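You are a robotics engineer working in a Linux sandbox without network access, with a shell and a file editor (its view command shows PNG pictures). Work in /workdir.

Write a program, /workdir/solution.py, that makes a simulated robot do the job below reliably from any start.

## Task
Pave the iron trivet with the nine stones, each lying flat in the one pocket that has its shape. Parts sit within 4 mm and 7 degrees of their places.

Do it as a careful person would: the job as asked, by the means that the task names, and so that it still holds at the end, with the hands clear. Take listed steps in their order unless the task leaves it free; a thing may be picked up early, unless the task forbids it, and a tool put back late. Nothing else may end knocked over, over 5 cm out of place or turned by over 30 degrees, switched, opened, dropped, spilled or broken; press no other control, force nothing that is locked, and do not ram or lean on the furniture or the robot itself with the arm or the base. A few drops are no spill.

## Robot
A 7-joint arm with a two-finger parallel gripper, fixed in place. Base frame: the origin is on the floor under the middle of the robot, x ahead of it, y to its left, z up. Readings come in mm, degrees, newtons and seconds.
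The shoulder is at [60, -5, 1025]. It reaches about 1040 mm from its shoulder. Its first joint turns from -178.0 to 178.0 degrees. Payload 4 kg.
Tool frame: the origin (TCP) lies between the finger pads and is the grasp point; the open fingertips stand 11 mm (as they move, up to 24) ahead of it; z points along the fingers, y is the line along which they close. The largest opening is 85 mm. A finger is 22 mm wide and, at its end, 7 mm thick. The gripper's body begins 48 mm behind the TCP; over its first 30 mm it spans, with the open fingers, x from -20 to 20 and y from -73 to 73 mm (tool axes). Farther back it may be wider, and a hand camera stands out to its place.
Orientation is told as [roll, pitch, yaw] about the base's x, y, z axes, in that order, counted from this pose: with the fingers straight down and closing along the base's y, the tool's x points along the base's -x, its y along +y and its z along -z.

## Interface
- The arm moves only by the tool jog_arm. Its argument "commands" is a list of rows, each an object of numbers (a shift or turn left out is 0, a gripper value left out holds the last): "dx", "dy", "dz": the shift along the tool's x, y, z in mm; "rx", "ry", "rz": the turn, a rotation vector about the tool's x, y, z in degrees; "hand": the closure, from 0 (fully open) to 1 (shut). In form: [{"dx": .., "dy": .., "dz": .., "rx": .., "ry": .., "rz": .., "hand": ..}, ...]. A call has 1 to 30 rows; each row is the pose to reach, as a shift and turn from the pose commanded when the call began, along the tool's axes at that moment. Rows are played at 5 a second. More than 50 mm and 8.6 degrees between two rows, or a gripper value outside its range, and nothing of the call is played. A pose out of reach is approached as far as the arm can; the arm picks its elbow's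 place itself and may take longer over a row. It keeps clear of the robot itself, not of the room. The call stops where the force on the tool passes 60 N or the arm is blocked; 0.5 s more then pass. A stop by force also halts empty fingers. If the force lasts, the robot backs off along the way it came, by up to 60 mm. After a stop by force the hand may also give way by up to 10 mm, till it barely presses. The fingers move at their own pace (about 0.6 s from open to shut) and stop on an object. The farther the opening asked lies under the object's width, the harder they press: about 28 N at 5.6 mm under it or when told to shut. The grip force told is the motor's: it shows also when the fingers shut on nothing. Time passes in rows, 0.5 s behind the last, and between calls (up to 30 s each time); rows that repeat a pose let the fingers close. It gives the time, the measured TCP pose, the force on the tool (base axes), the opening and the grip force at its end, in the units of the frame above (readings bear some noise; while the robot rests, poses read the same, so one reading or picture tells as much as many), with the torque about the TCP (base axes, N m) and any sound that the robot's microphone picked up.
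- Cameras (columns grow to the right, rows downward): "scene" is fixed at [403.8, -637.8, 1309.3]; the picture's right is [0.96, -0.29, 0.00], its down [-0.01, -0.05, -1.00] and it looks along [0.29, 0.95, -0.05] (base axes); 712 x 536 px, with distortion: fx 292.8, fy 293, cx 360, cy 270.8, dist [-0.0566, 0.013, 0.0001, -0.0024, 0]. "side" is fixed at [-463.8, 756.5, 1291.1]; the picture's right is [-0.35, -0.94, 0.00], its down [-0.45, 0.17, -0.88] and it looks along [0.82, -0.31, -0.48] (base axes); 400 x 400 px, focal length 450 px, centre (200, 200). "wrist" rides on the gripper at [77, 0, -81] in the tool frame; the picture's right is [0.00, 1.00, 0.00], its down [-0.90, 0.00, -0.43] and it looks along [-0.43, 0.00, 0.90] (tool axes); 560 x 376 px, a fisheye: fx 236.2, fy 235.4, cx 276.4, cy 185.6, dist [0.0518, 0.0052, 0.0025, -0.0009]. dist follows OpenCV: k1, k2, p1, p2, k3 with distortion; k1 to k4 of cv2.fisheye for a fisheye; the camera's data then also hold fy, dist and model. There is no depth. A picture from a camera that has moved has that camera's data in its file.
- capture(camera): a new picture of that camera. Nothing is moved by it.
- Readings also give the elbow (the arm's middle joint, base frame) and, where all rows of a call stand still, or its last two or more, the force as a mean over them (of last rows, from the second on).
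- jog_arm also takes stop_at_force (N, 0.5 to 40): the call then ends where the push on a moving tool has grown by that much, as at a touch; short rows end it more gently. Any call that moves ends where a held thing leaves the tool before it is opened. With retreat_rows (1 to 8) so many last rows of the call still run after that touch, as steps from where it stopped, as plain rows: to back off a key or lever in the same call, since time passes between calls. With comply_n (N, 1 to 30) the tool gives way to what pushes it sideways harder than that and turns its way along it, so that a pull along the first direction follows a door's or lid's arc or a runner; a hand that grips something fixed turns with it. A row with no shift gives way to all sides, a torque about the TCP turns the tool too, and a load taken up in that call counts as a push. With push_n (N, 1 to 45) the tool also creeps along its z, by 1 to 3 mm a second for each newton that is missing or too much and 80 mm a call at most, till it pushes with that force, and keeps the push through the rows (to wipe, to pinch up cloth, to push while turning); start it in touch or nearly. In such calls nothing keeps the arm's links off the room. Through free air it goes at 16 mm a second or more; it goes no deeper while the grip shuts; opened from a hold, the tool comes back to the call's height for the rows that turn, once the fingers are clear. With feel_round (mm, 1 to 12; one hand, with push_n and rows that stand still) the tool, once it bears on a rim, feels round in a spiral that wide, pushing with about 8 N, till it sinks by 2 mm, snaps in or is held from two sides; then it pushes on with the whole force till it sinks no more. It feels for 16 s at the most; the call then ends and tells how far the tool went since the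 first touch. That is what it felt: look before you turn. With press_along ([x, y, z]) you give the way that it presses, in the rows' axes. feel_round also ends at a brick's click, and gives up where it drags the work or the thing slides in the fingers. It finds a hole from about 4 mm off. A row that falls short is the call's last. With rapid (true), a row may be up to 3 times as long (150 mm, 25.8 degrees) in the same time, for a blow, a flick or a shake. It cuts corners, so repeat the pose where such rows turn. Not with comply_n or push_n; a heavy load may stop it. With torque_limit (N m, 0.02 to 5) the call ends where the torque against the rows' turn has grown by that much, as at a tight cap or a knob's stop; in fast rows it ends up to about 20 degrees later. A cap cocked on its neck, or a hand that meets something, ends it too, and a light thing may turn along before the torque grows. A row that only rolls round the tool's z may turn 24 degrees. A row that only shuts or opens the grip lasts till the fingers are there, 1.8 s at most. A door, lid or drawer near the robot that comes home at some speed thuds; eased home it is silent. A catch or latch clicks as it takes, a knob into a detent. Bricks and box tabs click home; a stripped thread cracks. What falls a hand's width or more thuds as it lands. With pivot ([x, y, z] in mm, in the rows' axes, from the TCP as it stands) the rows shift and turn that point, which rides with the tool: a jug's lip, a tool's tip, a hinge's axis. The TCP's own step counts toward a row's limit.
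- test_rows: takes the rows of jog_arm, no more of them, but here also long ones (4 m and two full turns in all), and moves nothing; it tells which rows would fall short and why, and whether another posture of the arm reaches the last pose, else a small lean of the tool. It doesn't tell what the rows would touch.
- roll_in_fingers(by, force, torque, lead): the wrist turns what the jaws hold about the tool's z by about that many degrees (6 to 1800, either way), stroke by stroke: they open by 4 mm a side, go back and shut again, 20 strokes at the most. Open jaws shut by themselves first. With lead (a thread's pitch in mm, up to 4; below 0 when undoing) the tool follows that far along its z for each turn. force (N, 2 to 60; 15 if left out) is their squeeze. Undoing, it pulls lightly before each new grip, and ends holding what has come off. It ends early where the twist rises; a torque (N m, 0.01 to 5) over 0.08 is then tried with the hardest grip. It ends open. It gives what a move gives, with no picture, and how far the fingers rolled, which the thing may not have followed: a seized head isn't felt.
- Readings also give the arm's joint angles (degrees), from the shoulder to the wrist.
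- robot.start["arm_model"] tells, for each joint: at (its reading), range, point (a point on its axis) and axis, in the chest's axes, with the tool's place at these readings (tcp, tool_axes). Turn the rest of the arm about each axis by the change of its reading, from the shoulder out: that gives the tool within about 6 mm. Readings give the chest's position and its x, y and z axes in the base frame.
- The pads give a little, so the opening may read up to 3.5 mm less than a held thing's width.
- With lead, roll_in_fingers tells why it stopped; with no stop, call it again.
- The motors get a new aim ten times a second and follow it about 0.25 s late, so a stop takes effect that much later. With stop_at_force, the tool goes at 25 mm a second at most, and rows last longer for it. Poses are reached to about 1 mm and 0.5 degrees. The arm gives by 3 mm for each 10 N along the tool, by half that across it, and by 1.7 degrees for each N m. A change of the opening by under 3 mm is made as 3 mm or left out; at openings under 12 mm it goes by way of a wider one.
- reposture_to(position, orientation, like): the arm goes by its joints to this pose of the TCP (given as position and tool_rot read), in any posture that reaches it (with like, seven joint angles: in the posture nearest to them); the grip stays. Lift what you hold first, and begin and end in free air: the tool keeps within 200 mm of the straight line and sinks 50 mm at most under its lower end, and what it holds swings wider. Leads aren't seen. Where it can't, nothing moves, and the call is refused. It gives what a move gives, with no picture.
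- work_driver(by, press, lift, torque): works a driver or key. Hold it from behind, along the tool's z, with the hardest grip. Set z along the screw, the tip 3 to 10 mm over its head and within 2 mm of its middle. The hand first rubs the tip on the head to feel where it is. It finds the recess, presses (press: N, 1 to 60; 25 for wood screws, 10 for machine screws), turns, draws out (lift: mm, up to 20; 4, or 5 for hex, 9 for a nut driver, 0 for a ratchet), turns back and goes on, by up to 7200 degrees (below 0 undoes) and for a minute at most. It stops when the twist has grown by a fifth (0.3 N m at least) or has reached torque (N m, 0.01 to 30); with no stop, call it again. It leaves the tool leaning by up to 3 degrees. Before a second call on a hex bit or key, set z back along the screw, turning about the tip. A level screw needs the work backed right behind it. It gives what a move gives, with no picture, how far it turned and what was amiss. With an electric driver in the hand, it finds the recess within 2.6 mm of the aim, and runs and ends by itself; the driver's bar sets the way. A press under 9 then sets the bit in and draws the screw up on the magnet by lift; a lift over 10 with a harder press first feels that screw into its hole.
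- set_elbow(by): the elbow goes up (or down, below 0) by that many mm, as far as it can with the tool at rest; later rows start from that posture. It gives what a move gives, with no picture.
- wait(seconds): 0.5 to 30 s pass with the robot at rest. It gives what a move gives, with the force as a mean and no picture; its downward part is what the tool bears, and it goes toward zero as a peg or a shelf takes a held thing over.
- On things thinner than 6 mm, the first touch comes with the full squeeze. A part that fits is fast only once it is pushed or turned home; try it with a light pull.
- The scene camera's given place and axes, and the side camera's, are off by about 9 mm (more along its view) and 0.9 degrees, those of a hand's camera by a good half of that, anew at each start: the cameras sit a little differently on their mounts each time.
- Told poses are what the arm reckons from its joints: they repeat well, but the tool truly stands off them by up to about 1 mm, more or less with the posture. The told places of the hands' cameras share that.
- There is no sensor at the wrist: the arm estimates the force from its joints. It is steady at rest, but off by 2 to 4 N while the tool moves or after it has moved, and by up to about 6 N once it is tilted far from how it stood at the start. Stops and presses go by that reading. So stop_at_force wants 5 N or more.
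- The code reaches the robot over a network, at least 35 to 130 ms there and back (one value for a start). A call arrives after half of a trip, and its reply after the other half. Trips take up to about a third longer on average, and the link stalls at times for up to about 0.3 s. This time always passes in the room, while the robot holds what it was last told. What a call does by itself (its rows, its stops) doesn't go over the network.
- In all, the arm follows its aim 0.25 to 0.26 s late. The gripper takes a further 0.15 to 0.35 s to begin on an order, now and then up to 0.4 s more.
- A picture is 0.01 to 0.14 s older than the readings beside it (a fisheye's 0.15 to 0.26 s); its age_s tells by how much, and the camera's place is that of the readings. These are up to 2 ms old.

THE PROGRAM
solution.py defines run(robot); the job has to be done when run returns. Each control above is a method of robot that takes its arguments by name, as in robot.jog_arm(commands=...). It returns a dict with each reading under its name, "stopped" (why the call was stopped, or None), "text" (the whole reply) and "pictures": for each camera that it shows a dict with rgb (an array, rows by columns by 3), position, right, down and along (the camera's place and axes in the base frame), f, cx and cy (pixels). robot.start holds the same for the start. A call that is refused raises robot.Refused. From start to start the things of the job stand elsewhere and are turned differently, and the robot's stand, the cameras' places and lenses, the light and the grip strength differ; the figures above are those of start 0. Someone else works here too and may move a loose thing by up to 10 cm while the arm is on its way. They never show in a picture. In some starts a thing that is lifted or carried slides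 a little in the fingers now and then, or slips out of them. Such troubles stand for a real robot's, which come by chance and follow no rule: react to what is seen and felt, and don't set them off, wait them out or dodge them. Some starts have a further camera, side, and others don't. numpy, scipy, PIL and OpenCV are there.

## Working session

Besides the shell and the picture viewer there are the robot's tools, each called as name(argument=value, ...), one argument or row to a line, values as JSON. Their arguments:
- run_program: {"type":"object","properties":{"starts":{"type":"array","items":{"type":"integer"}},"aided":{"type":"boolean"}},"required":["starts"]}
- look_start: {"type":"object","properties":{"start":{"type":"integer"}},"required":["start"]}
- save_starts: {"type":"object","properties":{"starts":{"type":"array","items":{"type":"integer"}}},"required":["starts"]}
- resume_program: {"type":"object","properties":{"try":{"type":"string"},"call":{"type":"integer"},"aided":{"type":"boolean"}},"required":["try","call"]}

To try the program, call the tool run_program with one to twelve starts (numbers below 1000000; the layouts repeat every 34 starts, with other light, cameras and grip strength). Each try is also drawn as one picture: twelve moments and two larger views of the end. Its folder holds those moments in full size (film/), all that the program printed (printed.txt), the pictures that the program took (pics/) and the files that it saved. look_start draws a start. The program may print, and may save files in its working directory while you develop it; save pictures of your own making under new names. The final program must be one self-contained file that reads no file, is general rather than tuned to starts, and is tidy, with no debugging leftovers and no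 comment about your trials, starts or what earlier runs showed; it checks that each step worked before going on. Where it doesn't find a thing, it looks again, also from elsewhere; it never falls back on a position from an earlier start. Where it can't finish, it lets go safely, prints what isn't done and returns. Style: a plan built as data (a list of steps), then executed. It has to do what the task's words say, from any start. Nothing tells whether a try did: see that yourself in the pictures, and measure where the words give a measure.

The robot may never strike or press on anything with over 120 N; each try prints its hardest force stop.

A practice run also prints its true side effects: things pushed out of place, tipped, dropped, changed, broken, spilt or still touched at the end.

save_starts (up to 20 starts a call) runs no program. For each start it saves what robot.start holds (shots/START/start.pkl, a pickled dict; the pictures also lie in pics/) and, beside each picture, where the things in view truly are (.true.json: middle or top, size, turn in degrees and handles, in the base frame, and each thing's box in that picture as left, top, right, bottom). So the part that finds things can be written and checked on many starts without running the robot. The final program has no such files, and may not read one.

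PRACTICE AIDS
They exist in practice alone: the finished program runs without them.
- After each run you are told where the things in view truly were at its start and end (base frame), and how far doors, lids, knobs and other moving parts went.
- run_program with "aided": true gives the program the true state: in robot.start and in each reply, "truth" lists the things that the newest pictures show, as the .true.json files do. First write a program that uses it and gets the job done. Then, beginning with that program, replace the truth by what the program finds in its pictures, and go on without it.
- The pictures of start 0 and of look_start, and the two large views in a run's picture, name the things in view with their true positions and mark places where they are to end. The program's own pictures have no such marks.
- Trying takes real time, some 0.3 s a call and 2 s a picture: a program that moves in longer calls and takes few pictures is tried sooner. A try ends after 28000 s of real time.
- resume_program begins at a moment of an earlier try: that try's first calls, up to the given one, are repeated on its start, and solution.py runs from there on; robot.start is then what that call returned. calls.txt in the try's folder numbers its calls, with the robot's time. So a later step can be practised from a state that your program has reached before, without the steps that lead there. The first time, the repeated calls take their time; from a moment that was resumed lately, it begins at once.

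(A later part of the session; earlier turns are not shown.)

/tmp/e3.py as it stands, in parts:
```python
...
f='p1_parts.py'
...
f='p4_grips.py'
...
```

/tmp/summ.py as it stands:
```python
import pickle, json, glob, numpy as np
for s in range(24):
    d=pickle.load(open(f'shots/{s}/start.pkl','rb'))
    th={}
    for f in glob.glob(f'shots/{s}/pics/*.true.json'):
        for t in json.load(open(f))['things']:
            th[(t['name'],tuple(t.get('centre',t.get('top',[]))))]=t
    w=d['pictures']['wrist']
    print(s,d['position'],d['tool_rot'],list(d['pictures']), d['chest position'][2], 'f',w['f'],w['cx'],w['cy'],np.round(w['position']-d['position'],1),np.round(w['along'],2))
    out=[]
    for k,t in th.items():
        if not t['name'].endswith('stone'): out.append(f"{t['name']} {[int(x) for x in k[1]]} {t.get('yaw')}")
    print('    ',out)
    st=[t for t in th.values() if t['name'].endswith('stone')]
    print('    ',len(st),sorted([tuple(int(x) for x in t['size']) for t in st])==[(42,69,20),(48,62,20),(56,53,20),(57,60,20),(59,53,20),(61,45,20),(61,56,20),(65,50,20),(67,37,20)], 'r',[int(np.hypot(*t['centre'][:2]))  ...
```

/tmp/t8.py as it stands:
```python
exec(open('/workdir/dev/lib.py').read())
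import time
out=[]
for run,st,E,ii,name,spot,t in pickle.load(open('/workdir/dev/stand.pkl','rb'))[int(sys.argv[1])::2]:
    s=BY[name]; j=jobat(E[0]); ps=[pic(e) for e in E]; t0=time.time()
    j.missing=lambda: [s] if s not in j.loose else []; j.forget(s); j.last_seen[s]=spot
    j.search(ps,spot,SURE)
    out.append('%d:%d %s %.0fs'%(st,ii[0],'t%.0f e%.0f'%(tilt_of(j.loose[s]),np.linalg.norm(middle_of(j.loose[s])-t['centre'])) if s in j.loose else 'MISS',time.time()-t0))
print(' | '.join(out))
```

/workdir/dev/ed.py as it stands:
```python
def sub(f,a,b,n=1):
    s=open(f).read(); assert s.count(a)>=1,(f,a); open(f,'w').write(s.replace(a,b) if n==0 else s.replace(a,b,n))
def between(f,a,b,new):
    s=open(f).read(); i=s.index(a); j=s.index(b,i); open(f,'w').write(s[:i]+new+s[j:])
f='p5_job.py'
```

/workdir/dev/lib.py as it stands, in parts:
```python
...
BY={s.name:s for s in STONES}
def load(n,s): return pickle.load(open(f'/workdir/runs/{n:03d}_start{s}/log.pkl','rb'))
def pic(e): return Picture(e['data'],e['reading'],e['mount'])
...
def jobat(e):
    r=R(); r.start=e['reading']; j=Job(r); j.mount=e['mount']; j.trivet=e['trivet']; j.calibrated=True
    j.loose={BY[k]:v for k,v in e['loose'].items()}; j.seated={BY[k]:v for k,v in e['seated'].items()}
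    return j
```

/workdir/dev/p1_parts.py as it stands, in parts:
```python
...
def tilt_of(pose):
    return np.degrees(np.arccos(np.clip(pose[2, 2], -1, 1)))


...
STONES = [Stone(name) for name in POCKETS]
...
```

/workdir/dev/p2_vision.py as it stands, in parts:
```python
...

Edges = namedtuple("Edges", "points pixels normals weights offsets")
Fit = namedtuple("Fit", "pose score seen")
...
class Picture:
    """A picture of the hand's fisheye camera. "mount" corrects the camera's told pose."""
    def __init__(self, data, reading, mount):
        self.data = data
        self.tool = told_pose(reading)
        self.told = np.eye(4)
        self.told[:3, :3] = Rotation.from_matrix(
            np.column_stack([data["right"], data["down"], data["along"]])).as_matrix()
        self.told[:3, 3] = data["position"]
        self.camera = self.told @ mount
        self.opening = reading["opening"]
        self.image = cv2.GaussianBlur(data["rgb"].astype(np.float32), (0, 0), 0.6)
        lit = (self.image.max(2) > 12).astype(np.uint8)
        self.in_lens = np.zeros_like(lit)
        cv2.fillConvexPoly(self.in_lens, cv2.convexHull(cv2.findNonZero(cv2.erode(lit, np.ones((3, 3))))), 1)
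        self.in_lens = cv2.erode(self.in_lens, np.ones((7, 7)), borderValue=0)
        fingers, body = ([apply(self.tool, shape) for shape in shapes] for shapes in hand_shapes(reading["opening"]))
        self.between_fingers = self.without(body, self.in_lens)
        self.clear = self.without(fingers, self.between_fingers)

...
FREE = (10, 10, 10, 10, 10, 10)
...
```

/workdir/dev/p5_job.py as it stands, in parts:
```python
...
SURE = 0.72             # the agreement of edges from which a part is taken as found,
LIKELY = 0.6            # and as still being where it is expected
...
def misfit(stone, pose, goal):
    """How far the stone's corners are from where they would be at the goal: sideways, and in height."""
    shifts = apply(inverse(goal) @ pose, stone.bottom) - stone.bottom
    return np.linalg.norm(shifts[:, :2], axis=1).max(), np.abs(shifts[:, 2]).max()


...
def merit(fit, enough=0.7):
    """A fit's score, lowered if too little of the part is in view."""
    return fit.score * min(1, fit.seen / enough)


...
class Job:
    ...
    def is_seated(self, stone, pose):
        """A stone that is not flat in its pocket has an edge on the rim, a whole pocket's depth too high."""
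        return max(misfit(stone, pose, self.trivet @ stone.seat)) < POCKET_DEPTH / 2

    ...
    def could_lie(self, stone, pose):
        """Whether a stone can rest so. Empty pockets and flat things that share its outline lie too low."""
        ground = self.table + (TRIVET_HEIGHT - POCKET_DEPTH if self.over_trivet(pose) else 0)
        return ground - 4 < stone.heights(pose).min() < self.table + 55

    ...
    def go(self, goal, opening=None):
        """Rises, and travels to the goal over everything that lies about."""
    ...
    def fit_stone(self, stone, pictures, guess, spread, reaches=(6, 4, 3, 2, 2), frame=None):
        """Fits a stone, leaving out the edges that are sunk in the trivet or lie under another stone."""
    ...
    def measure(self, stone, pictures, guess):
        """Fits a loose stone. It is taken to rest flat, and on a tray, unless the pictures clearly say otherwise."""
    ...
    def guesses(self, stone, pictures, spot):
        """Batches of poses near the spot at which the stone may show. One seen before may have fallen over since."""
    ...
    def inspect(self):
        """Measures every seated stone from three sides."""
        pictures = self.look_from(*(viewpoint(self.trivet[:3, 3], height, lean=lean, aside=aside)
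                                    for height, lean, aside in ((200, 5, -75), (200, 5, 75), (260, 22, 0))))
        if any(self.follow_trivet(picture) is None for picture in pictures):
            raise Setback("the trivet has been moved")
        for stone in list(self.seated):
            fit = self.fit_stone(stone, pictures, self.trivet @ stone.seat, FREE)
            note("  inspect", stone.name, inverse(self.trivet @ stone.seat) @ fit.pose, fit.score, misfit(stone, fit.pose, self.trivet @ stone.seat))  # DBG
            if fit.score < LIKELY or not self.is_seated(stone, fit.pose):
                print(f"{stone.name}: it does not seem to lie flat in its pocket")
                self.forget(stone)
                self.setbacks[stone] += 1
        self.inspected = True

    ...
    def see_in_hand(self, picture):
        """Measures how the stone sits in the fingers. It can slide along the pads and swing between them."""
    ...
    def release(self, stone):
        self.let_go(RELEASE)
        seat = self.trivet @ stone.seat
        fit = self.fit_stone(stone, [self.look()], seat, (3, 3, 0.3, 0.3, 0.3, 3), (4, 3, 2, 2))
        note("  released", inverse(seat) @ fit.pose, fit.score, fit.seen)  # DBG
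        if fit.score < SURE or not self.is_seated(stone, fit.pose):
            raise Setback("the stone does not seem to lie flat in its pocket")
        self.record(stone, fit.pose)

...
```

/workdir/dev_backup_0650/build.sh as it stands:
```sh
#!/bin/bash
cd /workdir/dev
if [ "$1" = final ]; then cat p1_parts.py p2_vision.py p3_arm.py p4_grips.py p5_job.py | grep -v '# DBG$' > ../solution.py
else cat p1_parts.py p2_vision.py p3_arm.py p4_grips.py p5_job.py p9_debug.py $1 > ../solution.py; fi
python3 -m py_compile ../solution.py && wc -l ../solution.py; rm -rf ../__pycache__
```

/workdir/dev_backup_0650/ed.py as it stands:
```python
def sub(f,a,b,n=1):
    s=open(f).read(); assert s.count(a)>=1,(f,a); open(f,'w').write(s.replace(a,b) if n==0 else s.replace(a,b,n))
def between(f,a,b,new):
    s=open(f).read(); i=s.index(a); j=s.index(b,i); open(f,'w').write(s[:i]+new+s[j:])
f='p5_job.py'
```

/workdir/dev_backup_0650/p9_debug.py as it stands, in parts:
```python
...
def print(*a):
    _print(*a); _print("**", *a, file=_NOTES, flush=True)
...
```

run_program(
  starts=[43,40,36,37,38,39,41,42],
)

```text
start 43: the program ran to its end; ended at 360 s after 211 calls; force stops 0; side effects: none; picture: runs/016_start43/film.png
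truly, at the start (base frame, mm): iron trivet middle [492.0, 514.0, 769.0], turned -127.0 degrees; beige stone middle [359.0, 643.0, 775.0], turned -5.0 degrees; grey stone middle [275.0, 581.0, 775.0], turned 93.0 degrees; brown stone middle [259.0, 678.0, 775.0], turned 101.0 degrees; brown stone middle [166.0, 722.0, 775.0], turned -8.0 degrees; beige stone middle [240.0, 788.0, 775.0], turned -7.0 degrees; grey stone middle [671.0, 166.0, 775.0], turned -78.0 degrees; grey stone middle [589.0, 257.0, 775.0], turned 178.0 degrees; brown stone middle [666.0, 319.0, 775.0], turned 53.0 degrees; beige stone middle [748.0, 233.0, 775.0], turned 113.0 degrees; beech stone tray middle [670.0, 244.0, 766.0], turned -47.0 degrees
truly, at the end (base frame, mm): iron trivet middle [492.0, 514.0, 769.0], turned -127.0 degrees; beige stone middle [490.0, 596.0, 779.0], turned -127.0 degrees; grey stone middle [445.0, 563.0, 779.0], turned -127.0 degrees; brown stone middle [411.0, 504.0, 779.0], turned -127.0 degrees; brown stone middle [529.0, 552.0, 779.0], turned -127.0 degrees; beige stone middle [491.0, 527.0, 779.0], turned -127.0 degrees; grey stone middle [459.0, 468.0, 779.0], turned -127.0 degrees; grey stone middle [573.0, 530.0, 779.0], turned -127.0 degrees; brown stone middle [546.0, 485.0, 779.0], turned -127.0 degrees; beige stone middle [508.0, 432.0, 779.0], turned -128.0 degrees; lighter safety catch middle [660.0, 626.0, 789.0], slid to 0.0 (shut 0.0, open 14.0); walnut stone tray middle [261.0, 682.0, 766.0], turned -52.0 degrees; long candle lighter middle [687.0, 684.0, 772.0], turned -25.0 degrees; lighter button middle [677.0, 664.0, 789.0], slid to -0.0 (shut 0.0, open 3.0); beech stone tray middle [670.0, 244.0, 766.0], turned -47.0 degrees; sunset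 slide middle [760.0, 414.0, 761.0], turned -38.0 degrees
truly, parts that move: lighter safety catch slides from 0 (shut) to 14 (open) mm: 0 at the start, 0 to 0 on the way, 0 at the end; lighter button slides from 0 (shut) to 3 (open) mm: -0 at the start, -0 to -0 on the way, -0 at the end; test key slides from 0 (shut) to 3 (open) mm: -0 at the start, -0 to -0 on the way, -0 at the end
All nine stones lie in their pockets.

start 40: the program ran to its end; ended at 352 s after 203 calls; force stops 0; side effects: none; picture: runs/016_start40/film.png
truly, at the start (base frame, mm): iron trivet middle [478.0, 468.0, 769.0], turned -39.0 degrees; beige stone middle [336.0, 595.0, 775.0], turned 1.0 degrees; grey stone middle [259.0, 523.0, 775.0], turned 100.0 degrees; brown stone middle [233.0, 618.0, 775.0], turned 107.0 degrees; brown stone middle [135.0, 651.0, 775.0], turned -2.0 degrees; beige stone middle [202.0, 725.0, 775.0], turned -1.0 degrees; grey stone middle [667.0, 136.0, 775.0], turned -69.0 degrees; grey stone middle [573.0, 214.0, 775.0], turned -173.0 degrees; brown stone middle [640.0, 287.0, 775.0], turned 61.0 degrees; beige stone middle [733.0, 213.0, 775.0], turned 121.0 degrees; walnut stone tray middle [234.0, 622.0, 766.0], turned -45.0 degrees; beech stone tray middle [655.0, 213.0, 766.0], turned -39.0 degrees
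truly, at the end (base frame, mm): iron trivet middle [478.0, 468.0, 769.0], turned -39.0 degrees; beige stone middle [396.0, 470.0, 779.0], turned -39.0 degrees; grey stone middle [428.0, 421.0, 779.0], turned -39.0 degrees; brown stone middle [486.0, 388.0, 779.0], turned -39.0 degrees; brown stone middle [441.0, 506.0, 779.0], turned -39.0 degrees; beige stone middle [464.0, 466.0, 779.0], turned -38.0 degrees; grey stone middle [523.0, 434.0, 779.0], turned -39.0 degrees; grey stone middle [464.0, 549.0, 779.0], turned -40.0 degrees; brown stone middle [509.0, 520.0, 779.0], turned -39.0 degrees; beige stone middle [561.0, 483.0, 779.0], turned -39.0 degrees; lighter safety catch middle [624.0, 590.0, 789.0], slid to 0.0 (shut 0.0, open 14.0); long candle lighter middle [652.0, 649.0, 772.0], turned -25.0 degrees; walnut stone tray middle [234.0, 622.0, 766.0], turned -45.0 degrees; lighter button middle [642.0, 628.0, 789.0], slid to -0.0 (shut 0.0, open 3.0); beech stone tray middle [655.0, 213.0, 766.0], turned -39.0 degrees; sunset slide middle [725.0, 378.0, 761.0], turned -38.0 degrees
truly, parts that move: lighter safety catch slides from 0 (shut) to 14 (open) mm: 0 at the start, 0 to 0 on the way, 0 at the end; lighter button slides from 0 (shut) to 3 (open) mm: -0 at the start, -0 to -0 on the way, -0 at the end; test key slides from 0 (shut) to 3 (open) mm: -0 at the start, -0 to -0 on the way, -0 at the end
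All nine stones lie in their pockets.

start 36: the program ran to its end; ended at 430 s after 226 calls; force stops 0; side effects: none; picture: runs/016_start36/film.png
truly, at the start (base frame, mm): iron trivet middle [392.0, 316.0, 769.0], turned 41.0 degrees; beige stone middle [322.0, 488.0, 775.0], turned -1.0 degrees; grey stone middle [244.0, 419.0, 775.0], turned 98.0 degrees; brown stone middle [219.0, 514.0, 775.0], turned 106.0 degrees; brown stone middle [123.0, 550.0, 775.0], turned -3.0 degrees; beige stone middle [191.0, 622.0, 775.0], turned -2.0 degrees; grey stone middle [635.0, 27.0, 775.0], turned -71.0 degrees; grey stone middle [543.0, 108.0, 775.0], turned -175.0 degrees; brown stone middle [613.0, 178.0, 775.0], turned 59.0 degrees; beige stone middle [704.0, 102.0, 775.0], turned 119.0 degrees; walnut stone tray middle [221.0, 519.0, 766.0], turned -47.0 degrees; lighter safety catch middle [589.0, 484.0, 789.0], slid to 0.0 (shut 0.0, open 14.0); long candle lighter middle [616.0, 543.0, 772.0], turned -25.0 degrees; lighter button middle [607.0, 522.0, 789.0], slid to -0.0 (shut 0.0, open 3.0); brass candle snuffer middle [511.0, 643.0, 782.0], turned 127.0 degrees; yellow duster middle [326.0, 693.0, 763.0], its own corners [[417.0, 709.0, 761.0], [413.0, 713.0, 763.0], [411.0, 709.0, 764.0], [412.0, 704.0, 766.0]], 27% lying open
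truly, at the end (base frame, mm): iron trivet middle [392.0, 316.0, 769.0], turned 41.0 degrees; beige stone middle [375.0, 234.0, 779.0], turned 41.0 degrees; grey stone middle [429.0, 257.0, 779.0], turned 42.0 degrees; brown stone middle [473.0, 308.0, 779.0], turned 41.0 degrees; brown stone middle [345.0, 286.0, 779.0], turned 41.0 degrees; beige stone middle [391.0, 301.0, 779.0], turned 41.0 degrees; grey stone middle [433.0, 353.0, 779.0], turned 41.0 degrees; grey stone middle [309.0, 317.0, 779.0], turned 40.0 degrees; brown stone middle [347.0, 354.0, 779.0], turned 41.0 degrees; beige stone middle [394.0, 400.0, 779.0], turned 41.0 degrees; walnut stone tray middle [221.0, 519.0, 766.0], turned -47.0 degrees; lighter safety catch middle [589.0, 484.0, 789.0], slid to 0.0 (shut 0.0, open 14.0); beech stone tray middle [625.0, 104.0, 766.0], turned -41.0 degrees; long candle lighter middle [616.0, 543.0, 772.0], turned -25.0 degrees; sunset slide middle [689.0, 272.0, 761.0], turned -38.0 degrees; lighter button middle [607.0, 522.0, 789.0], slid to -0.0 (shut 0.0, open 3.0)
truly, parts that move: lighter safety catch slides from 0 (shut) to 14 (open) mm: 0 at the start, 0 to 0 on the way, 0 at the end; lighter button slides from 0 (shut) to 3 (open) mm: -0 at the start, -0 to -0 on the way, -0 at the end; test key slides from 0 (shut) to 3 (open) mm: -0 at the start, -0 to -0 on the way, -0 at the end
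brown shield: the stone slipped out of the fingers
All nine stones lie in their pockets.

start 37: the program ran to its end; ended at 378 s after 223 calls; force stops 0; side effects: none; picture: runs/016_start37/film.png
truly, at the start (base frame, mm): iron trivet middle [417.0, 316.0, 769.0], turned -45.0 degrees; beige stone middle [289.0, 528.0, 775.0], turned 4.0 degrees; grey stone middle [216.0, 453.0, 775.0], turned 103.0 degrees; brown stone middle [184.0, 547.0, 775.0], turned 110.0 degrees; brown stone middle [85.0, 575.0, 775.0], turned 1.0 degrees; beige stone middle [148.0, 652.0, 775.0], turned 2.0 degrees; grey stone middle [611.0, 48.0, 775.0], turned -71.0 degrees; grey stone middle [519.0, 128.0, 775.0], turned -175.0 degrees; brown stone middle [589.0, 199.0, 775.0], turned 60.0 degrees; beige stone middle [680.0, 123.0, 775.0], turned 120.0 degrees; walnut stone tray middle [186.0, 551.0, 766.0], turned -42.0 degrees
truly, at the end (base frame, mm): iron trivet middle [417.0, 316.0, 769.0], turned -45.0 degrees; beige stone middle [335.0, 327.0, 779.0], turned -45.0 degrees; grey stone middle [362.0, 276.0, 779.0], turned -46.0 degrees; brown stone middle [416.0, 235.0, 779.0], turned -45.0 degrees; brown stone middle [385.0, 360.0, 779.0], turned -45.0 degrees; beige stone middle [403.0, 316.0, 779.0], turned -45.0 degrees; grey stone middle [458.0, 277.0, 779.0], turned -45.0 degrees; grey stone middle [413.0, 399.0, 779.0], turned -46.0 degrees; brown stone middle [454.0, 363.0, 779.0], turned -45.0 degrees; beige stone middle [501.0, 322.0, 779.0], turned -46.0 degrees; beech stone tray middle [601.0, 125.0, 766.0], turned -41.0 degrees; lighter safety catch middle [589.0, 484.0, 789.0], slid to 0.0 (shut 0.0, open 14.0); long candle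 lighter middle [616.0, 543.0, 772.0], turned -25.0 degrees; sunset slide middle [689.0, 272.0, 761.0], turned -38.0 degrees; walnut stone tray middle [186.0, 551.0, 766.0], turned -42.0 degrees; lighter button middle [607.0, 522.0, 789.0], slid to -0.0 (shut 0.0, open 3.0)
truly, parts that move: test key slides from 0 (shut) to 3 (open) mm: -0 at the start, -0 to -0 on the way, -0 at the end; lighter safety catch slides from 0 (shut) to 14 (open) mm: 0 at the start, 0 to 0 on the way, 0 at the end; lighter button slides from 0 (shut) to 3 (open) mm: -0 at the start, -0 to -0 on the way, -0 at the end
beige long: the stone is not where it was
All nine stones lie in their pockets.

start 38: the program ran to its end; ended at 453 s after 255 calls; force stops 0; side effects: none; picture: runs/016_start38/film.png
truly, at the start (base frame, mm): iron trivet middle [536.0, 428.0, 769.0], turned -44.0 degrees; beige stone middle [410.0, 535.0, 775.0], turned 1.0 degrees; grey stone middle [334.0, 463.0, 775.0], turned 100.0 degrees; brown stone middle [306.0, 558.0, 775.0], turned 108.0 degrees; brown stone middle [208.0, 590.0, 775.0], turned -1.0 degrees; beige stone middle [275.0, 664.0, 775.0], turned 0.0 degrees; grey stone middle [723.0, 55.0, 775.0], turned -82.0 degrees; grey stone middle [648.0, 152.0, 775.0], turned 174.0 degrees; brown stone middle [730.0, 208.0, 775.0], turned 48.0 degrees; beige stone middle [804.0, 116.0, 775.0], turned 108.0 degrees; walnut stone tray middle [308.0, 562.0, 766.0], turned -45.0 degrees
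truly, at the end (base frame, mm): iron trivet middle [536.0, 428.0, 769.0], turned -44.0 degrees; beige stone middle [453.0, 437.0, 779.0], turned -44.0 degrees; grey stone middle [481.0, 386.0, 779.0], turned -44.0 degrees; brown stone middle [535.0, 347.0, 779.0], turned -43.0 degrees; brown stone middle [502.0, 472.0, 779.0], turned -44.0 degrees; beige stone middle [521.0, 428.0, 779.0], turned -44.0 degrees; grey stone middle [577.0, 389.0, 779.0], turned -44.0 degrees; grey stone middle [530.0, 511.0, 779.0], turned -45.0 degrees; brown stone middle [570.0, 478.0, 779.0], turned -45.0 degrees; beige stone middle [619.0, 435.0, 779.0], turned -45.0 degrees; lighter safety catch middle [695.0, 520.0, 789.0], slid to 0.0 (shut 0.0, open 14.0); walnut stone tray middle [308.0, 562.0, 766.0], turned -45.0 degrees; long candle lighter middle [722.0, 578.0, 772.0], turned -25.0 degrees; lighter button middle [713.0, 558.0, 789.0], slid to -0.0 (shut 0.0, open 3.0); brass candle snuffer middle [617.0, 678.0, 782.0], turned 127.0 degrees; sunset slide middle [795.0, 308.0, 761.0], turned -38.0 degrees
truly, parts that move: lighter safety catch slides from 0 (shut) to 14 (open) mm: 0 at the start, 0 to 0 on the way, 0 at the end; lighter button slides from 0 (shut) to 3 (open) mm: -0 at the start, -0 to -0 on the way, -0 at the end; test key slides from 0 (shut) to 3 (open) mm: -0 at the start, -0 to -0 on the way, -0 at the end
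beige long: the stone is not where it was
brown corner: the stone slipped out of the fingers
All nine stones lie in their pockets.

start 39: the program ran to its end; ended at 347 s after 200 calls; force stops 0; side effects: none; picture: runs/016_start39/film.png
truly, at the start (base frame, mm): iron trivet middle [666.0, 7.0, 769.0], turned -102.0 degrees; beige stone middle [674.0, 223.0, 775.0], turned -46.0 degrees; grey stone middle [569.0, 231.0, 775.0], turned 52.0 degrees; brown stone middle [621.0, 315.0, 775.0], turned 60.0 degrees; brown stone middle [579.0, 410.0, 775.0], turned -49.0 degrees; beige stone middle [678.0, 410.0, 775.0], turned -48.0 degrees; grey stone middle [561.0, -388.0, 775.0], turned -115.0 degrees; grey stone middle [551.0, -266.0, 775.0], turned 141.0 degrees; brown stone middle [650.0, -263.0, 775.0], turned 16.0 degrees; beige stone middle [663.0, -381.0, 775.0], turned 76.0 degrees; beech stone tray middle [608.0, -325.0, 766.0], turned -84.0 degrees
truly, at the end (base frame, mm): iron trivet middle [666.0, 7.0, 769.0], turned -102.0 degrees; beige stone middle [630.0, 82.0, 779.0], turned -102.0 degrees; grey stone middle [602.0, 31.0, 779.0], turned -102.0 degrees; brown stone middle [597.0, -36.0, 779.0], turned -101.0 degrees; brown stone middle [683.0, 58.0, 779.0], turned -102.0 degrees; beige stone middle [658.0, 20.0, 779.0], turned -102.0 degrees; grey stone middle [656.0, -48.0, 779.0], turned -102.0 degrees; grey stone middle [732.0, 58.0, 779.0], turned -102.0 degrees; brown stone middle [726.0, 4.0, 779.0], turned -101.0 degrees; beige stone middle [717.0, -59.0, 779.0], turned -102.0 degrees; lighter safety catch middle [859.0, -24.0, 789.0], slid to 0.0 (shut 0.0, open 14.0); long candle lighter middle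 [919.0, -2.0, 772.0], turned -70.0 degrees; lighter button middle [898.0, -9.0, 789.0], slid to -0.0 (shut 0.0, open 3.0); walnut stone tray middle [625.0, 317.0, 766.0], turned -93.0 degrees; sunset slide middle [780.0, -245.0, 761.0], turned -83.0 degrees; beech stone tray middle [608.0, -325.0, 766.0], turned -84.0 degrees
truly, parts that move: lighter safety catch slides from 0 (shut) to 14 (open) mm: 0 at the start, 0 to 0 on the way, 0 at the end; lighter button slides from 0 (shut) to 3 (open) mm: -0 at the start, -0 to -0 on the way, -0 at the end; test key slides from 0 (shut) to 3 (open) mm: -0 at the start, -0 to -0 on the way, -0 at the end
All nine stones lie in their pockets.

start 41: the program ran to its end; ended at 369 s after 217 calls; force stops 0; side effects: none; picture: runs/016_start41/film.png
truly, at the start (base frame, mm): iron trivet middle [327.0, 499.0, 769.0], turned -45.0 degrees; beige stone middle [212.0, 655.0, 775.0], turned 4.0 degrees; grey stone middle [140.0, 579.0, 775.0], turned 103.0 degrees; brown stone middle [107.0, 672.0, 775.0], turned 111.0 degrees; brown stone middle [8.0, 700.0, 775.0], turned 2.0 degrees; beige stone middle [70.0, 777.0, 775.0], turned 3.0 degrees; grey stone middle [511.0, 234.0, 775.0], turned -75.0 degrees; grey stone middle [424.0, 320.0, 775.0], turned -179.0 degrees; brown stone middle [498.0, 386.0, 775.0], turned 56.0 degrees; beige stone middle [584.0, 305.0, 775.0], turned 116.0 degrees; beech stone tray middle [506.0, 312.0, 766.0], turned -45.0 degrees; meadow slide middle [665.0, 368.0, 761.0], turned -45.0 degrees; sunset slide middle [619.0, 414.0, 761.0], turned -38.0 degrees
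truly, at the end (base frame, mm): iron trivet middle [327.0, 499.0, 769.0], turned -45.0 degrees; beige stone middle [244.0, 510.0, 779.0], turned -45.0 degrees; grey stone middle [272.0, 459.0, 779.0], turned -45.0 degrees; brown stone middle [325.0, 418.0, 779.0], turned -45.0 degrees; brown stone middle [294.0, 541.0, 779.0], turned -45.0 degrees; beige stone middle [312.0, 500.0, 779.0], turned -45.0 degrees; grey stone middle [367.0, 460.0, 779.0], turned -45.0 degrees; grey stone middle [322.0, 582.0, 779.0], turned -46.0 degrees; brown stone middle [362.0, 546.0, 779.0], turned -45.0 degrees; beige stone middle [410.0, 505.0, 779.0], turned -45.0 degrees; beech stone tray middle [506.0, 312.0, 766.0], turned -45.0 degrees; lighter safety catch middle [518.0, 626.0, 789.0], slid to 0.0 (shut 0.0, open 14.0); walnut stone tray middle [109.0, 677.0, 766.0], turned -42.0 degrees; long candle lighter middle [545.0, 684.0, 772.0], turned -25.0 degrees; lighter button middle [536.0, 664.0, 789.0], slid to -0.0 (shut 0.0, open 3.0); sunset slide middle [619.0, 414.0, 761.0], turned -38.0 degrees
truly, parts that move: viewer switch turns from 0 (shut) to 44 (open) degrees: -0 at the start, -0 to -0 on the way, -0 at the end; lighter safety catch slides from 0 (shut) to 14 (open) mm: 0 at the start, 0 to 0 on the way, 0 at the end; lighter button slides from 0 (shut) to 3 (open) mm: -0 at the start, -0 to -0 on the way, -0 at the end; test key slides from 0 (shut) to 3 (open) mm: -0 at the start, -0 to -0 on the way, -0 at the end
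grey trapezium: the stone slipped out of the fingers
All nine stones lie in their pockets.

start 42: the program ran to its end; ended at 385 s after 226 calls; force stops 0; side effects: none; picture: runs/016_start42/film.png
truly, at the start (base frame, mm): iron trivet middle [444.0, 452.0, 769.0], turned -54.0 degrees; beige stone middle [316.0, 626.0, 775.0], turned 3.0 degrees; grey stone middle [242.0, 552.0, 775.0], turned 102.0 degrees; brown stone middle [211.0, 646.0, 775.0], turned 109.0 degrees; brown stone middle [113.0, 676.0, 775.0], turned 0.0 degrees; beige stone middle [177.0, 752.0, 775.0], turned 1.0 degrees; grey stone middle [648.0, 129.0, 775.0], turned -76.0 degrees; grey stone middle [564.0, 218.0, 775.0], turned 180.0 degrees; brown stone middle [639.0, 282.0, 775.0], turned 54.0 degrees; beige stone middle [723.0, 198.0, 775.0], turned 114.0 degrees; beech stone tray middle [645.0, 207.0, 766.0], turned -46.0 degrees
truly, at the end (base frame, mm): iron trivet middle [444.0, 452.0, 769.0], turned -54.0 degrees; beige stone middle [365.0, 476.0, 779.0], turned -54.0 degrees; grey stone middle [384.0, 420.0, 779.0], turned -54.0 degrees; brown stone middle [431.0, 373.0, 779.0], turned -54.0 degrees; brown stone middle [419.0, 501.0, 779.0], turned -54.0 degrees; beige stone middle [430.0, 455.0, 779.0], turned -54.0 degrees; grey stone middle [479.0, 408.0, 779.0], turned -54.0 degrees; grey stone middle [453.0, 535.0, 779.0], turned -54.0 degrees; brown stone middle [487.0, 495.0, 779.0], turned -54.0 degrees; beige stone middle [527.0, 445.0, 779.0], turned -54.0 degrees; lighter safety catch middle [624.0, 590.0, 789.0], slid to 0.0 (shut 0.0, open 14.0); beech stone tray middle [645.0, 207.0, 766.0], turned -46.0 degrees; walnut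 stone tray middle [213.0, 650.0, 766.0], turned -43.0 degrees; long candle lighter middle [652.0, 649.0, 772.0], turned -25.0 degrees; lighter button middle [642.0, 628.0, 789.0], slid to -0.0 (shut 0.0, open 3.0); sunset slide middle [725.0, 378.0, 761.0], turned -38.0 degrees
truly, parts that move: lighter safety catch slides from 0 (shut) to 14 (open) mm: 0 at the start, 0 to 0 on the way, 0 at the end; lighter button slides from 0 (shut) to 3 (open) mm: -0 at the start, -0 to -0 on the way, -0 at the end; test key slides from 0 (shut) to 3 (open) mm: -0 at the start, -0 to -0 on the way, -0 at the end
beige centre: the stone slipped out of the fingers
All nine stones lie in their pockets.
```

```bash
cd /workdir/dev; cp -r /workdir/dev/p?_*.py /workdir/dev/old/; grep -H calibrated ../runs/016*/notes.txt | cut -d/ -f3- | cut -c1-140; python3 summ.py 16 | grep -v "All nine" | cut -c1-150
```

```text
016_start36/notes.txt:  calibrated [-0.61, -0.52, 1.42] [0.03, 0.09, 0.11] <392.55 316.00 776.79 | 0.00 0.00 41.08> 0.30 7
016_start37/notes.txt:  calibrated [0.14, 1.7, -6.33] [0.0, 0.03, 0.33] <417.37 316.31 776.56 | 0.00 0.00 -45.24> 0.21 7
016_start38/notes.txt:  calibrated [4.89, 2.63, -9.28] [0.31, 0.4, 0.16] <535.40 428.54 776.65 | 0.00 0.00 -44.28> 0.21 7
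016_start39/notes.txt:  calibrated [-4.37, -0.3, 7.36] [0.18, 0.06, 0.03] <665.34 7.65 776.91 | -0.00 -0.00 -101.54> 0.25 7
016_start40/notes.txt:  calibrated [-1.86, 5.18, 0.07] [0.02, 0.27, 0.09] <478.29 467.36 777.21 | 0.00 0.00 -38.77> 0.25 7
016_start41/notes.txt:  calibrated [0.8, 2.86, -5.92] [-0.78, 0.37, -0.15] <326.71 500.38 776.01 | 0.00 0.00 -45.26> 0.23 7
016_start42/notes.txt:  calibrated [-1.35, 3.25, -4.8] [-0.37, -0.0, -0.15] <444.61 452.17 777.07 | 0.00 0.00 -53.79> 0.26 7
016_start43/notes.txt:  calibrated [-5.49, -0.11, -8.16] [0.53, -0.1, 0.18] <491.98 513.39 776.42 | -0.00 -0.00 -127.42> 0.28 7
===== 016_start36
pick brown shield 101.20 [pic 20] !stop stopped in row 7: the held thing left the tool <0.43 -0.13 0.23 | -0.04 0.10 0.18> [-0.70 -0.10 0.00] [28.70 4
pick brown shield 101.20 [pic 20] ** brown shield: the stone slipped out of the fingers
find_stones 116.20 [pic 28] found brown shield <614.99 182.11 783.79 | -0.00 -0.00 59.46> False 0.73
===== 016_start37
find_trivet 5.40 [pic 0] spot trivet <201.28 532.89 782.27 | 0.00 -0.00 137.86> 0.43 0.49
find_trivet 5.40 [pic 1] spot trivet <143.33 583.14 783.46 | -0.00 0.00 47.97> 0.41 0.52
pick beige long 176.00 [pic 34] before pick <-0.08 1.87 8.05 | 0.00 0.00 2.53> 0.13 1.13 59.86
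pick beige long 176.00 [pic 34] ** beige long: the stone is not where it was
===== 016_start38
carry grey corner 86.10 [pic 16] in hand <0.87 0.91 2.07 | 0.33 -4.83 1.67> 0.87 1.13 51.30
pick beige long 173.90 [pic 32] before pick <1.92 -3.45 -0.00 | 0.00 0.00 -5.56> 0.18 1.13 59.86
pick beige long 173.90 [pic 32] ** beige long: the stone is not where it was
insert beige long 204.50 [pic 40] !stop stopped in row 11: FORCE <-0.70 -0.27 -4.40 | 0.37 0.15 0.28> [0.10 -0.10 -0.90] [48.50 50.90 1.40 73.30 -1.50
pick brown corner 313.80 [pic 61] !stop stopped in row 7: the held thing left the tool <0.19 -0.33 0.06 | -0.30 -0.00 -0.07> [1.50 1.00 -1.70] [77.70 
pick brown corner 313.80 [pic 61] ** brown corner: the stone slipped out of the fingers
set_down beige corner 386.90 [pic 73] resting place 0.18 <340.40 494.61 783.65 | 0.00 0.00 30.00>
set_down beige corner 386.90 [pic 73] !stop stopped in row 9: FORCE <1.87 0.29 -4.98 | -0.27 -0.23 -0.18> [2.10 -0.10 1.00] [85.40 58.90 37.30 69.30 -
set_down beige corner 386.90 [pic 73] !stop stopped in row 4: FORCE <1.83 0.15 -4.89 | -0.35 -0.33 -0.27> [2.40 -0.30 0.90] [85.30 58.90 37.20 69.30 -
===== 016_start39
===== 016_start40
===== 016_start41
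calibrate_camera 15.10 [pic 8] spot trivet <324.40 499.49 768.24 | 0.00 0.01 -45.61> 0.76 0.86
calibrate_camera 15.10 [pic 8] spot trivet <333.38 500.51 771.95 | 0.01 -0.01 -45.37> 0.71 0.74
pick grey trapezium 240.20 [pic 50] !stop stopped in row 6: the held thing left the tool <0.26 0.09 1.37 | -0.04 0.12 0.27> [-0.10 1.70 -2.10] [67.80 
pick grey trapezium 240.20 [pic 50] ** grey trapezium: the stone slipped out of the fingers
insert grey trapezium 315.70 [pic 64] !stop stopped in row 12: FORCE <0.37 -0.11 -1.70 | -0.03 -0.02 -0.23> [-0.80 2.30 -1.20] [69.70 42.20 7.20 95.20
inspect 360.80 [pic 75] trivet <0.12 -0.05 0.13 | -0.00 -0.01 -0.03> 0.70 0.64
===== 016_start42
insert grey corner 95.90 [pic 20] in hand <-1.30 -0.38 3.85 | 0.01 -0.13 -0.08> 0.90 1.00 51.30
insert grey corner 95.90 [pic 20] in pocket <1.87 1.00 -0.31 | 0.45 -0.08 0.25> 0.60 2.33
release grey corner 105.10 [pic 20] !stop None <0.40 -0.20 6.07 | 0.26 -0.11 -0.02> [-0.20 -0.10 0.10] [50.30 63.50 -9.00 45.00 7.80 72.70 93.20] 109.
pick beige centre 233.40 [pic 46] !stop stopped in row 6: the held thing left the tool <-0.00 -0.18 0.64 | -0.01 0.00 0.12> [0.00 0.10 0.30] [89.40 63
pick beige centre 233.40 [pic 46] ** beige centre: the stone slipped out of the fingers
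carry beige centre 268.10 [pic 53] in hand <0.97 0.18 1.89 | -0.22 -7.89 0.01> 0.81 1.00 51.30
===== 016_start43
find_stones 38.40 [pic 11] found brown shield <666.13 322.61 783.42 | -0.00 -0.00 53.92> False 0.74
pick brown shield 76.30 [pic 16] before pick <1.09 -0.69 -0.00 | 0.00 0.00 0.33> 0.70 1.17 71.27
pick brown shield 76.30 [pic 17] in hand <-1.11 0.55 1.80 | -0.03 0.21 0.02> 0.71 1.17 53.10
```

```bash
cd /workdir/dev; grep -n -B12 -A6 "!stop None" ../runs/016_start42/notes.txt | cut -c1-170; grep -n "108\.\|109\.\|107\.\|106\.\|105\.\|110\." ../runs/016_start42/calls.txt
cat > /tmp/d6.py <<'E'
import sys
K=float(sys.argv[1])
exec(open('/workdir/dev/lib.py').read())
import re,os
_init=Picture.__init__
def init(self,*a):
    _init(self,*a); g=self.image.mean(2,keepdims=True); self.image=g+K*(self.image-g)
Picture.__init__=init
R_=[];W=[];P=[]
for r in sorted(glob.glob('/workdir/runs/01[56]*/log.pkl'))+['/workdir/runs/013_start23/log.pkl','/workdir/runs/010_start10/log.pkl','/workdir/runs/009_start20/log.pkl']:
    d=os.path.dirname(r); L=pickle.load(open(r,'rb')); t=open(d+'/notes.txt').read()
    first=[i for i,e in enumerate(L) if not np.allclose(e['mount'],np.eye(4))][0]
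    loose=max((e['loose'] for e in L[first:first+25] if not e['seated']),key=len)
    for a in (first+1,first+3):
        j=jobat(dict(L[a],loose={})); ps=[pic(L[k]) for k in (a,a+1)]
        spot=np.array([*(ps[0].camera+ps[1].camera)[:2,3]/2,j.tray_level])
        if spot[0]<spot[1] and '39' not in d: continue
        for st in STONES:
            fits=[j.measure(st,ps,g) for g in next(j.guesses(st,ps,spot))]
            fits=[f for f in fits if j.could_lie(st,f.pose)]
            rs=[merit(f) for f in fits if st.name in loose and max(misfit(st,f.pose,loose[st.name]))<4]
            ws=[merit(f) for f in fits if not(st.name in loose and max(misfit(st,f.pose,loose[st.name]))<4)]
            if st.name in loose and np.linalg.norm(loose[st.name][:3,3]-spot)<120: R_.append((round(max(rs,default=0),2),d[-11:],st.name))
            W.append(max(ws,default=0))
    for name,i in re.findall(r'\npick (\w+ \w+) .*\n  \[pic (\d+)\]',t):
        e=L[int(i)]; g=e['loose'].get(name)
        if g is None or tilt_of(g)>1: continue
        P.append(jobat(e).measure(BY[name],[pic(e)],g).score)
print(K,'right',[(float(a),b,c) for a,b,c in sorted(R_)[:5]],np.percentile([x[0] for x in R_],[10,50]),'\n  wrong',np.sort(W)[-6:],np.percentile(W,[50,90]),'\n  pick',np.sort(P)[:9],np.median(P))
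E
(python3 /tmp/d6.py 1; python3 /tmp/d6.py 3) > /tmp/a0 & python3 /tmp/d6.py 2 > /tmp/a1; wait; cat /tmp/a0 /tmp/a1
```

```text
78-  in hand <0.67 0.20 -0.52 | -0.33 0.55 -0.27> 0.87 1.13 51.30
79-  trivet <-0.31 -0.21 0.61 | 0.03 -0.11 0.07> 0.91 0.39
80-  aim 0.00 122.66 0.23
81-  line up [0.72 12.36]
82-  line up [0.55 11.79]
83-  line up [0.50 11.18]
84-  down <0.58 0.88 3.57 | 0.41 0.04 0.17> [-1.50 -2.00 8.20]
85-  [pic 20]
86-  in hand <-1.30 -0.38 3.85 | 0.01 -0.13 -0.08> 0.90 1.00 51.30
87-  in pocket <1.87 1.00 -0.31 | 0.45 -0.08 0.25> 0.60 2.33
88-release grey corner 105.10 [50.10 63.70 -9.00 45.80 7.70 71.30 93.30]
89-  let go 57.50 0.10
90:  !stop None <0.40 -0.20 6.07 | 0.26 -0.11 -0.02> [-0.20 -0.10 0.10] [50.30 63.50 -9.00 45.00 7.80 72.70 93.20] 109.10
91-  [pic 21]
92-  released <1.34 0.35 -0.03 | 0.00 -0.10 0.51> 0.76 1.00
93-pick brown shield 110.90 [50.30 62.30 -9.20 43.80 7.80 75.00 93.20] [53.27 0.04 0.00]
94-  [pic 22]
95-  before pick <-0.86 -0.27 0.00 | 0.00 0.00 -1.59> 0.76 1.13 71.27
96-  grip 53.27 53.10 39.60 <-0.08 -0.60 0.03 | -0.10 0.10 -0.07>
49:49 105.1 s jog_arm
50:50 105.1 s capture
51:51 107.2 s jog_arm
52:52 109.1 s jog_arm
53:53 110.9 s jog_arm
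54:54 110.9 s capture
1.0 right [(0.0, '010_start10', 'brown shield'), (0.73, '009_start20', 'brown shield'), (0.73, '015_start43', 'brown shield'), (0.74, '016_start43', 'brown shield'), (0.75, '016_start42', 'brown shield')] [0.79 0.84] 
  wrong [0.67 0.67 0.67 0.67 0.68 0.7 ] [0.57 0.64] 
  pick [0.13 0.18 0.43 0.7  0.7  0.75 0.76 0.76 0.79] 0.9197490749750751
3.0 right [(0.81, '009_start20', 'brown shield'), (0.82, '010_start10', 'beige corner'), (0.82, '010_start10', 'brown shield'), (0.83, '015_start40', 'brown shield'), (0.83, '016_start43', 'brown shield')] [0.84 0.89] 
  wrong [0.68 0.69 0.69 0.69 0.69 0.69] [0.59 0.66] 
  pick [0.16 0.21 0.43 0.8  0.8  0.82 0.85 0.86 0.86] 0.9394200169399161
2.0 right [(0.79, '009_start20', 'brown shield'), (0.79, '010_start10', 'brown shield'), (0.8, '015_start43', 'brown shield'), (0.8, '016_start43', 'brown shield'), (0.81, '010_start10', 'beige corner')] [0.82 0.88] 
  wrong [0.68 0.68 0.69 0.69 0.69 0.69] [0.58 0.65] 
  pick [0.14 0.2  0.4  0.75 0.76 0.79 0.81 0.83 0.84] 0.9335910162099432
```

```bash
cd /workdir/dev; cat > /tmp/d7.py <<'E'
exec(open('/workdir/dev/lib.py').read())
import re,os
_init=Picture.__init__
K=1
def init(self,*a):
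    _init(self,*a); g=self.image.mean(2,keepdims=True); self.image=g+K*(self.image-g)
Picture.__init__=init
H=[];Rl=[];Em=[]
for r in sorted(glob.glob('/workdir/runs/016*/log.pkl')):
    d=os.path.dirname(r); L=pickle.load(open(r,'rb')); t=open(d+'/notes.txt').read()
    for i,e in enumerate(L):
        if e['held'] and e['reading']['grip_force']>5 and i%2:
            row=[]
            for K in (1,3):
                j=jobat(e); j.held=BY[e['held']]; j.in_hand=e['in_hand']; p=pic(e); sc=[]
                globals()['note']=lambda *a: sc.append(a[2])
                j.see_in_hand(p); row.append((j.in_hand,sc[-1],tilt_of(p.tool@j.in_hand)))
            H.append((*misfit(j.held,row[0][0],row[1][0]),row[0][1],row[1][1],row[0][2],row[1][2]))
    globals()['note']=lambda *a: None
    for name,i in re.findall(r'\nrelease (\w+ \w+) .*\n  let go.*\n  \[pic (\d+)\]',t):
        e=L[int(i)]; st=BY[name]; row=[];em=[]
        for K in (1,3):
            j=jobat(e); p=pic(e); seat=j.trivet@st.seat
            row.append(j.fit_stone(st,[p],seat,(3, 3, 0.3, 0.3, 0.3, 3), (4, 3, 2, 2)).score)
            for o in STONES:
                if o is not st and o not in j.seated:
                    f=j.fit_stone(o,[p],j.trivet@o.seat,(3, 3, 0.3, 0.3, 0.3, 3), (4, 3, 2, 2))
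                    if f.seen>.7 and j.is_seated(o,f.pose): Em.append((K,f.score))
        Rl.append(row)
print('in hand: side, height, score1, score3, tilt1, tilt3');print(np.percentile(H,[0,5,50,95,100],axis=0))
print('released');print(np.percentile(Rl,[0,5,50],axis=0)); Em=np.array(Em)
for K in (1,3): print('empty',K,np.sort(Em[Em[:,0]==K,1])[-5:])
E
python3 /tmp/d6.py 4.5 > /tmp/a0 & python3 /tmp/d7.py; wait; cat /tmp/a0
```

```text
in hand: side, height, score1, score3, tilt1, tilt3
[[0.   0.   0.71 0.75 0.03 0.04]
 [0.01 0.01 0.8  0.83 0.14 0.14]
 [0.05 0.07 0.89 0.91 0.5  0.48]
 [0.22 0.34 0.95 0.95 1.99 1.81]
 [0.64 2.25 0.97 0.97 7.82 7.88]]
released
[[0.81 0.82]
 [0.9  0.9 ]
 [0.96 0.97]]
empty 1 [0.81 0.81 0.83 0.84 0.91]
empty 3 [0.81 0.81 0.83 0.84 0.91]
4.5 right [(0.81, '009_start20', 'brown shield'), (0.82, '010_start10', 'beige corner'), (0.84, '015_start55', 'beige corner'), (0.85, '010_start10', 'brown shield'), (0.85, '013_start23', 'beige corner')] [0.85 0.91] 
  wrong [0.69 0.69 0.69 0.7  0.7  0.73] [0.6  0.66] 
  pick [0.21 0.25 0.52 0.83 0.84 0.84 0.86 0.87 0.87] 0.9442410176090171
```

```bash
cd /workdir/dev; cat > /tmp/e.py <<'E'
exec(open('/workdir/dev/ed.py').read())
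sub('p2_vision.py','''        self.image = cv2.GaussianBlur(data["rgb"].astype(np.float32), (0, 0), 0.6)
        lit = (self.image.max(2) > 12).astype(np.uint8)
''','''        rgb = cv2.GaussianBlur(data["rgb"].astype(np.float32), (0, 0), 0.6)
        grey = rgb.mean(2, keepdims=True)
        self.image = grey + COLOUR_GAIN * (rgb - grey)
        lit = (rgb.max(2) > 12).astype(np.uint8)
''')
sub('p2_vision.py','''Edges = namedtuple(''','''COLOUR_GAIN = 3.0       # a stone may differ from the wood under it in hue alone

Edges = namedtuple(''')
E
python3 /tmp/e.py
cat > /tmp/d8.py <<'E'
exec(open('/workdir/dev/lib.py').read())
out=[]
for r in sorted(glob.glob('/workdir/runs/016*/log.pkl')):
    L=pickle.load(open(r,'rb'))
    first=[i for i,e in enumerate(L) if not np.allclose(e['mount'],np.eye(4))][0]
    j=jobat(L[first]); ps=[pic(dict(L[first-k],mount=j.mount)) for k in (5,3,1)]
    for st in STONES:
        f=j.fit_stone(st,ps,j.trivet@st.seat,FREE)
        out.append((f.score,j.is_seated(st,f.pose),*misfit(st,f.pose,j.trivet@st.seat)))
out=np.array(out); print(len(out),'passing',((out[:,0]>LIKELY)&(out[:,1]==1)).sum(), 'max score when seated', out[out[:,1]==1,0].max(initial=0))
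E
python3 /tmp/t8.py 0 > /tmp/a0 & python3 /tmp/t8.py 1 > /tmp/a1; wait; cat /tmp/a0 /tmp/a1; python3 /tmp/d8.py; cat x_drop.py; ./build.sh x_drop.py
```

```text
11:14 t90 e2 10s | 11:49 t90 e2 7s | 11:80 t90 e5 12s | 15:24 t90 e1 13s | 15:49 t90 e4 16s | 16:29 t90 e2 24s | 16:60 t89 e3 12s | 16:126 t90 e2 8s | 17:21 t90 e1 15s | 17:41 t86 e1 9s | 17:72 t90 e4 12s | 17:140 t90 e1 14s | 17:192 t90 e2 11s | 18:24 t90 e1 14s | 18:62 t90 e4 13s | 18:82 t90 e1 9s | 18:124 t90 e5 13s | 18:189 t90 e4 12s | 18:282 t90 e3 18s | 18:292 t90 e2 11s
11:28 t90 e1 13s | 11:65 t90 e3 13s | 15:14 t85 e4 9s | 15:34 t90 e3 14s | 15:117 t90 e4 16s | 16:50 t90 e2 8s | 16:75 t90 e3 13s | 16:145 t90 e3 14s | 17:31 t90 e3 11s | 17:57 t90 e3 15s | 17:103 t90 e1 12s | 17:173 t90 e4 15s | 18:14 t90 e3 11s | 18:52 t90 e4 15s | 18:72 t90 e3 14s | 18:87 t90 e1 9s | 18:160 t90 e1 14s | 18:208 t90 e4 13s | 18:287 t90 e2 10s | 18:297 t90 e2 10s
72 passing 2 max score when seated 0.6411598673180263

import random
_carry = Job.carry
_drops = [0]
def _dcarry(self, stone):
    if _drops[0] == 0 and not self.seated: random.seed(int(self.trivet[0, 3] * 1000))
    if _drops[0] < 10 and self.setbacks[stone] < 2 and random.random() < 0.7:
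        _drops[0] += 1
        goal = within_reach(self.above(self.trivet @ stone.seat @ inverse(self.in_hand)))
        poses = [self.arm.aim] + pace(sweep(self.arm.aim, goal), 28) + [goal]
        k = random.randint(1, len(poses) - 2)
        self.arm.play(poses[:k])
        self.arm.play(poses[k:k + 4], min(85, self.arm.opening + 12))
        note("  ! test drop", self.arm.pose)
        self.check_hold()
    _carry(self, stone)
Job.carry = _dcarry
1651 ../solution.py
```

```bash
cd /workdir/dev; grep -h "  inspect" ../runs/01[56]*/notes.txt | awk '{print $(NF-2)}' | sort -n | head -5 | tr '\n' ' '; cat > /tmp/e.py <<'E'
exec(open('/workdir/dev/ed.py').read())
sub(f,'''            if fit.score < LIKELY or not self.is_seated(stone, fit.pose):
                print(''','''            if fit.score < SURE or not self.is_seated(stone, fit.pose):
                print(''')
E
python3 /tmp/e.py; ./build.sh x_drop.py; cat flips.py
```

```text
0.86 0.87 0.88 0.89 0.90 1651 ../solution.py
import sys,glob,re,numpy as np,pickle
from scipy.spatial.transform import Rotation as R
for run in sorted(glob.glob(f'/workdir/runs/{int(sys.argv[1]):03d}_*')):
    L=open(run+'/notes.txt').read().split('\n'); print('=====',run.split('/')[-1]); line='.';pic=0;odd=False
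    for l in L:
        nums=[float(x) for x in re.findall(r'-?\d+\.\d+',l)]
        if '[pic' in l: pic=int(re.findall(r'\d+',l)[0])
        if 'test flip' in l or 'test drop' in l: line+=' ||T'
        if l.startswith('   found') and len(line)>1:
            t=np.degrees(np.arccos(np.clip(R.from_rotvec(nums[3:6],degrees=True).as_matrix()[2,2],-1,1)))
            line+=f' | p{pic} {" ".join(l.split()[1:3])} t{t:.0f} s{nums[-1]}'; odd=t>55
        if l.startswith('pick') and nums[-1]<60: odd=False
        elif l.startswith('pick'): odd=True
        if l.startswith('pick') and odd: line+=f' >pick w{nums[-3]:.0f} c{nums[-2]:.0f}'
        if l.startswith('  before pick') and odd: line+=f' d{np.linalg.norm(nums[:3]):.1f}/{np.linalg.norm(nums[3:6]):.0f} s{nums[6]}'
        if l.startswith('  in hand') and odd: line+=f' h{np.linalg.norm(nums[:3]):.1f}/{np.linalg.norm(nums[3:6]):.0f} s{nums[6]}'
        if l.startswith('  resting'): line+=' rest'+l.split()[2]; odd=False
        if l.startswith('**') and not (line.endswith('||T') and 'slipped' in l): line+=' ['+l[3:]+']'
    print(line)
```

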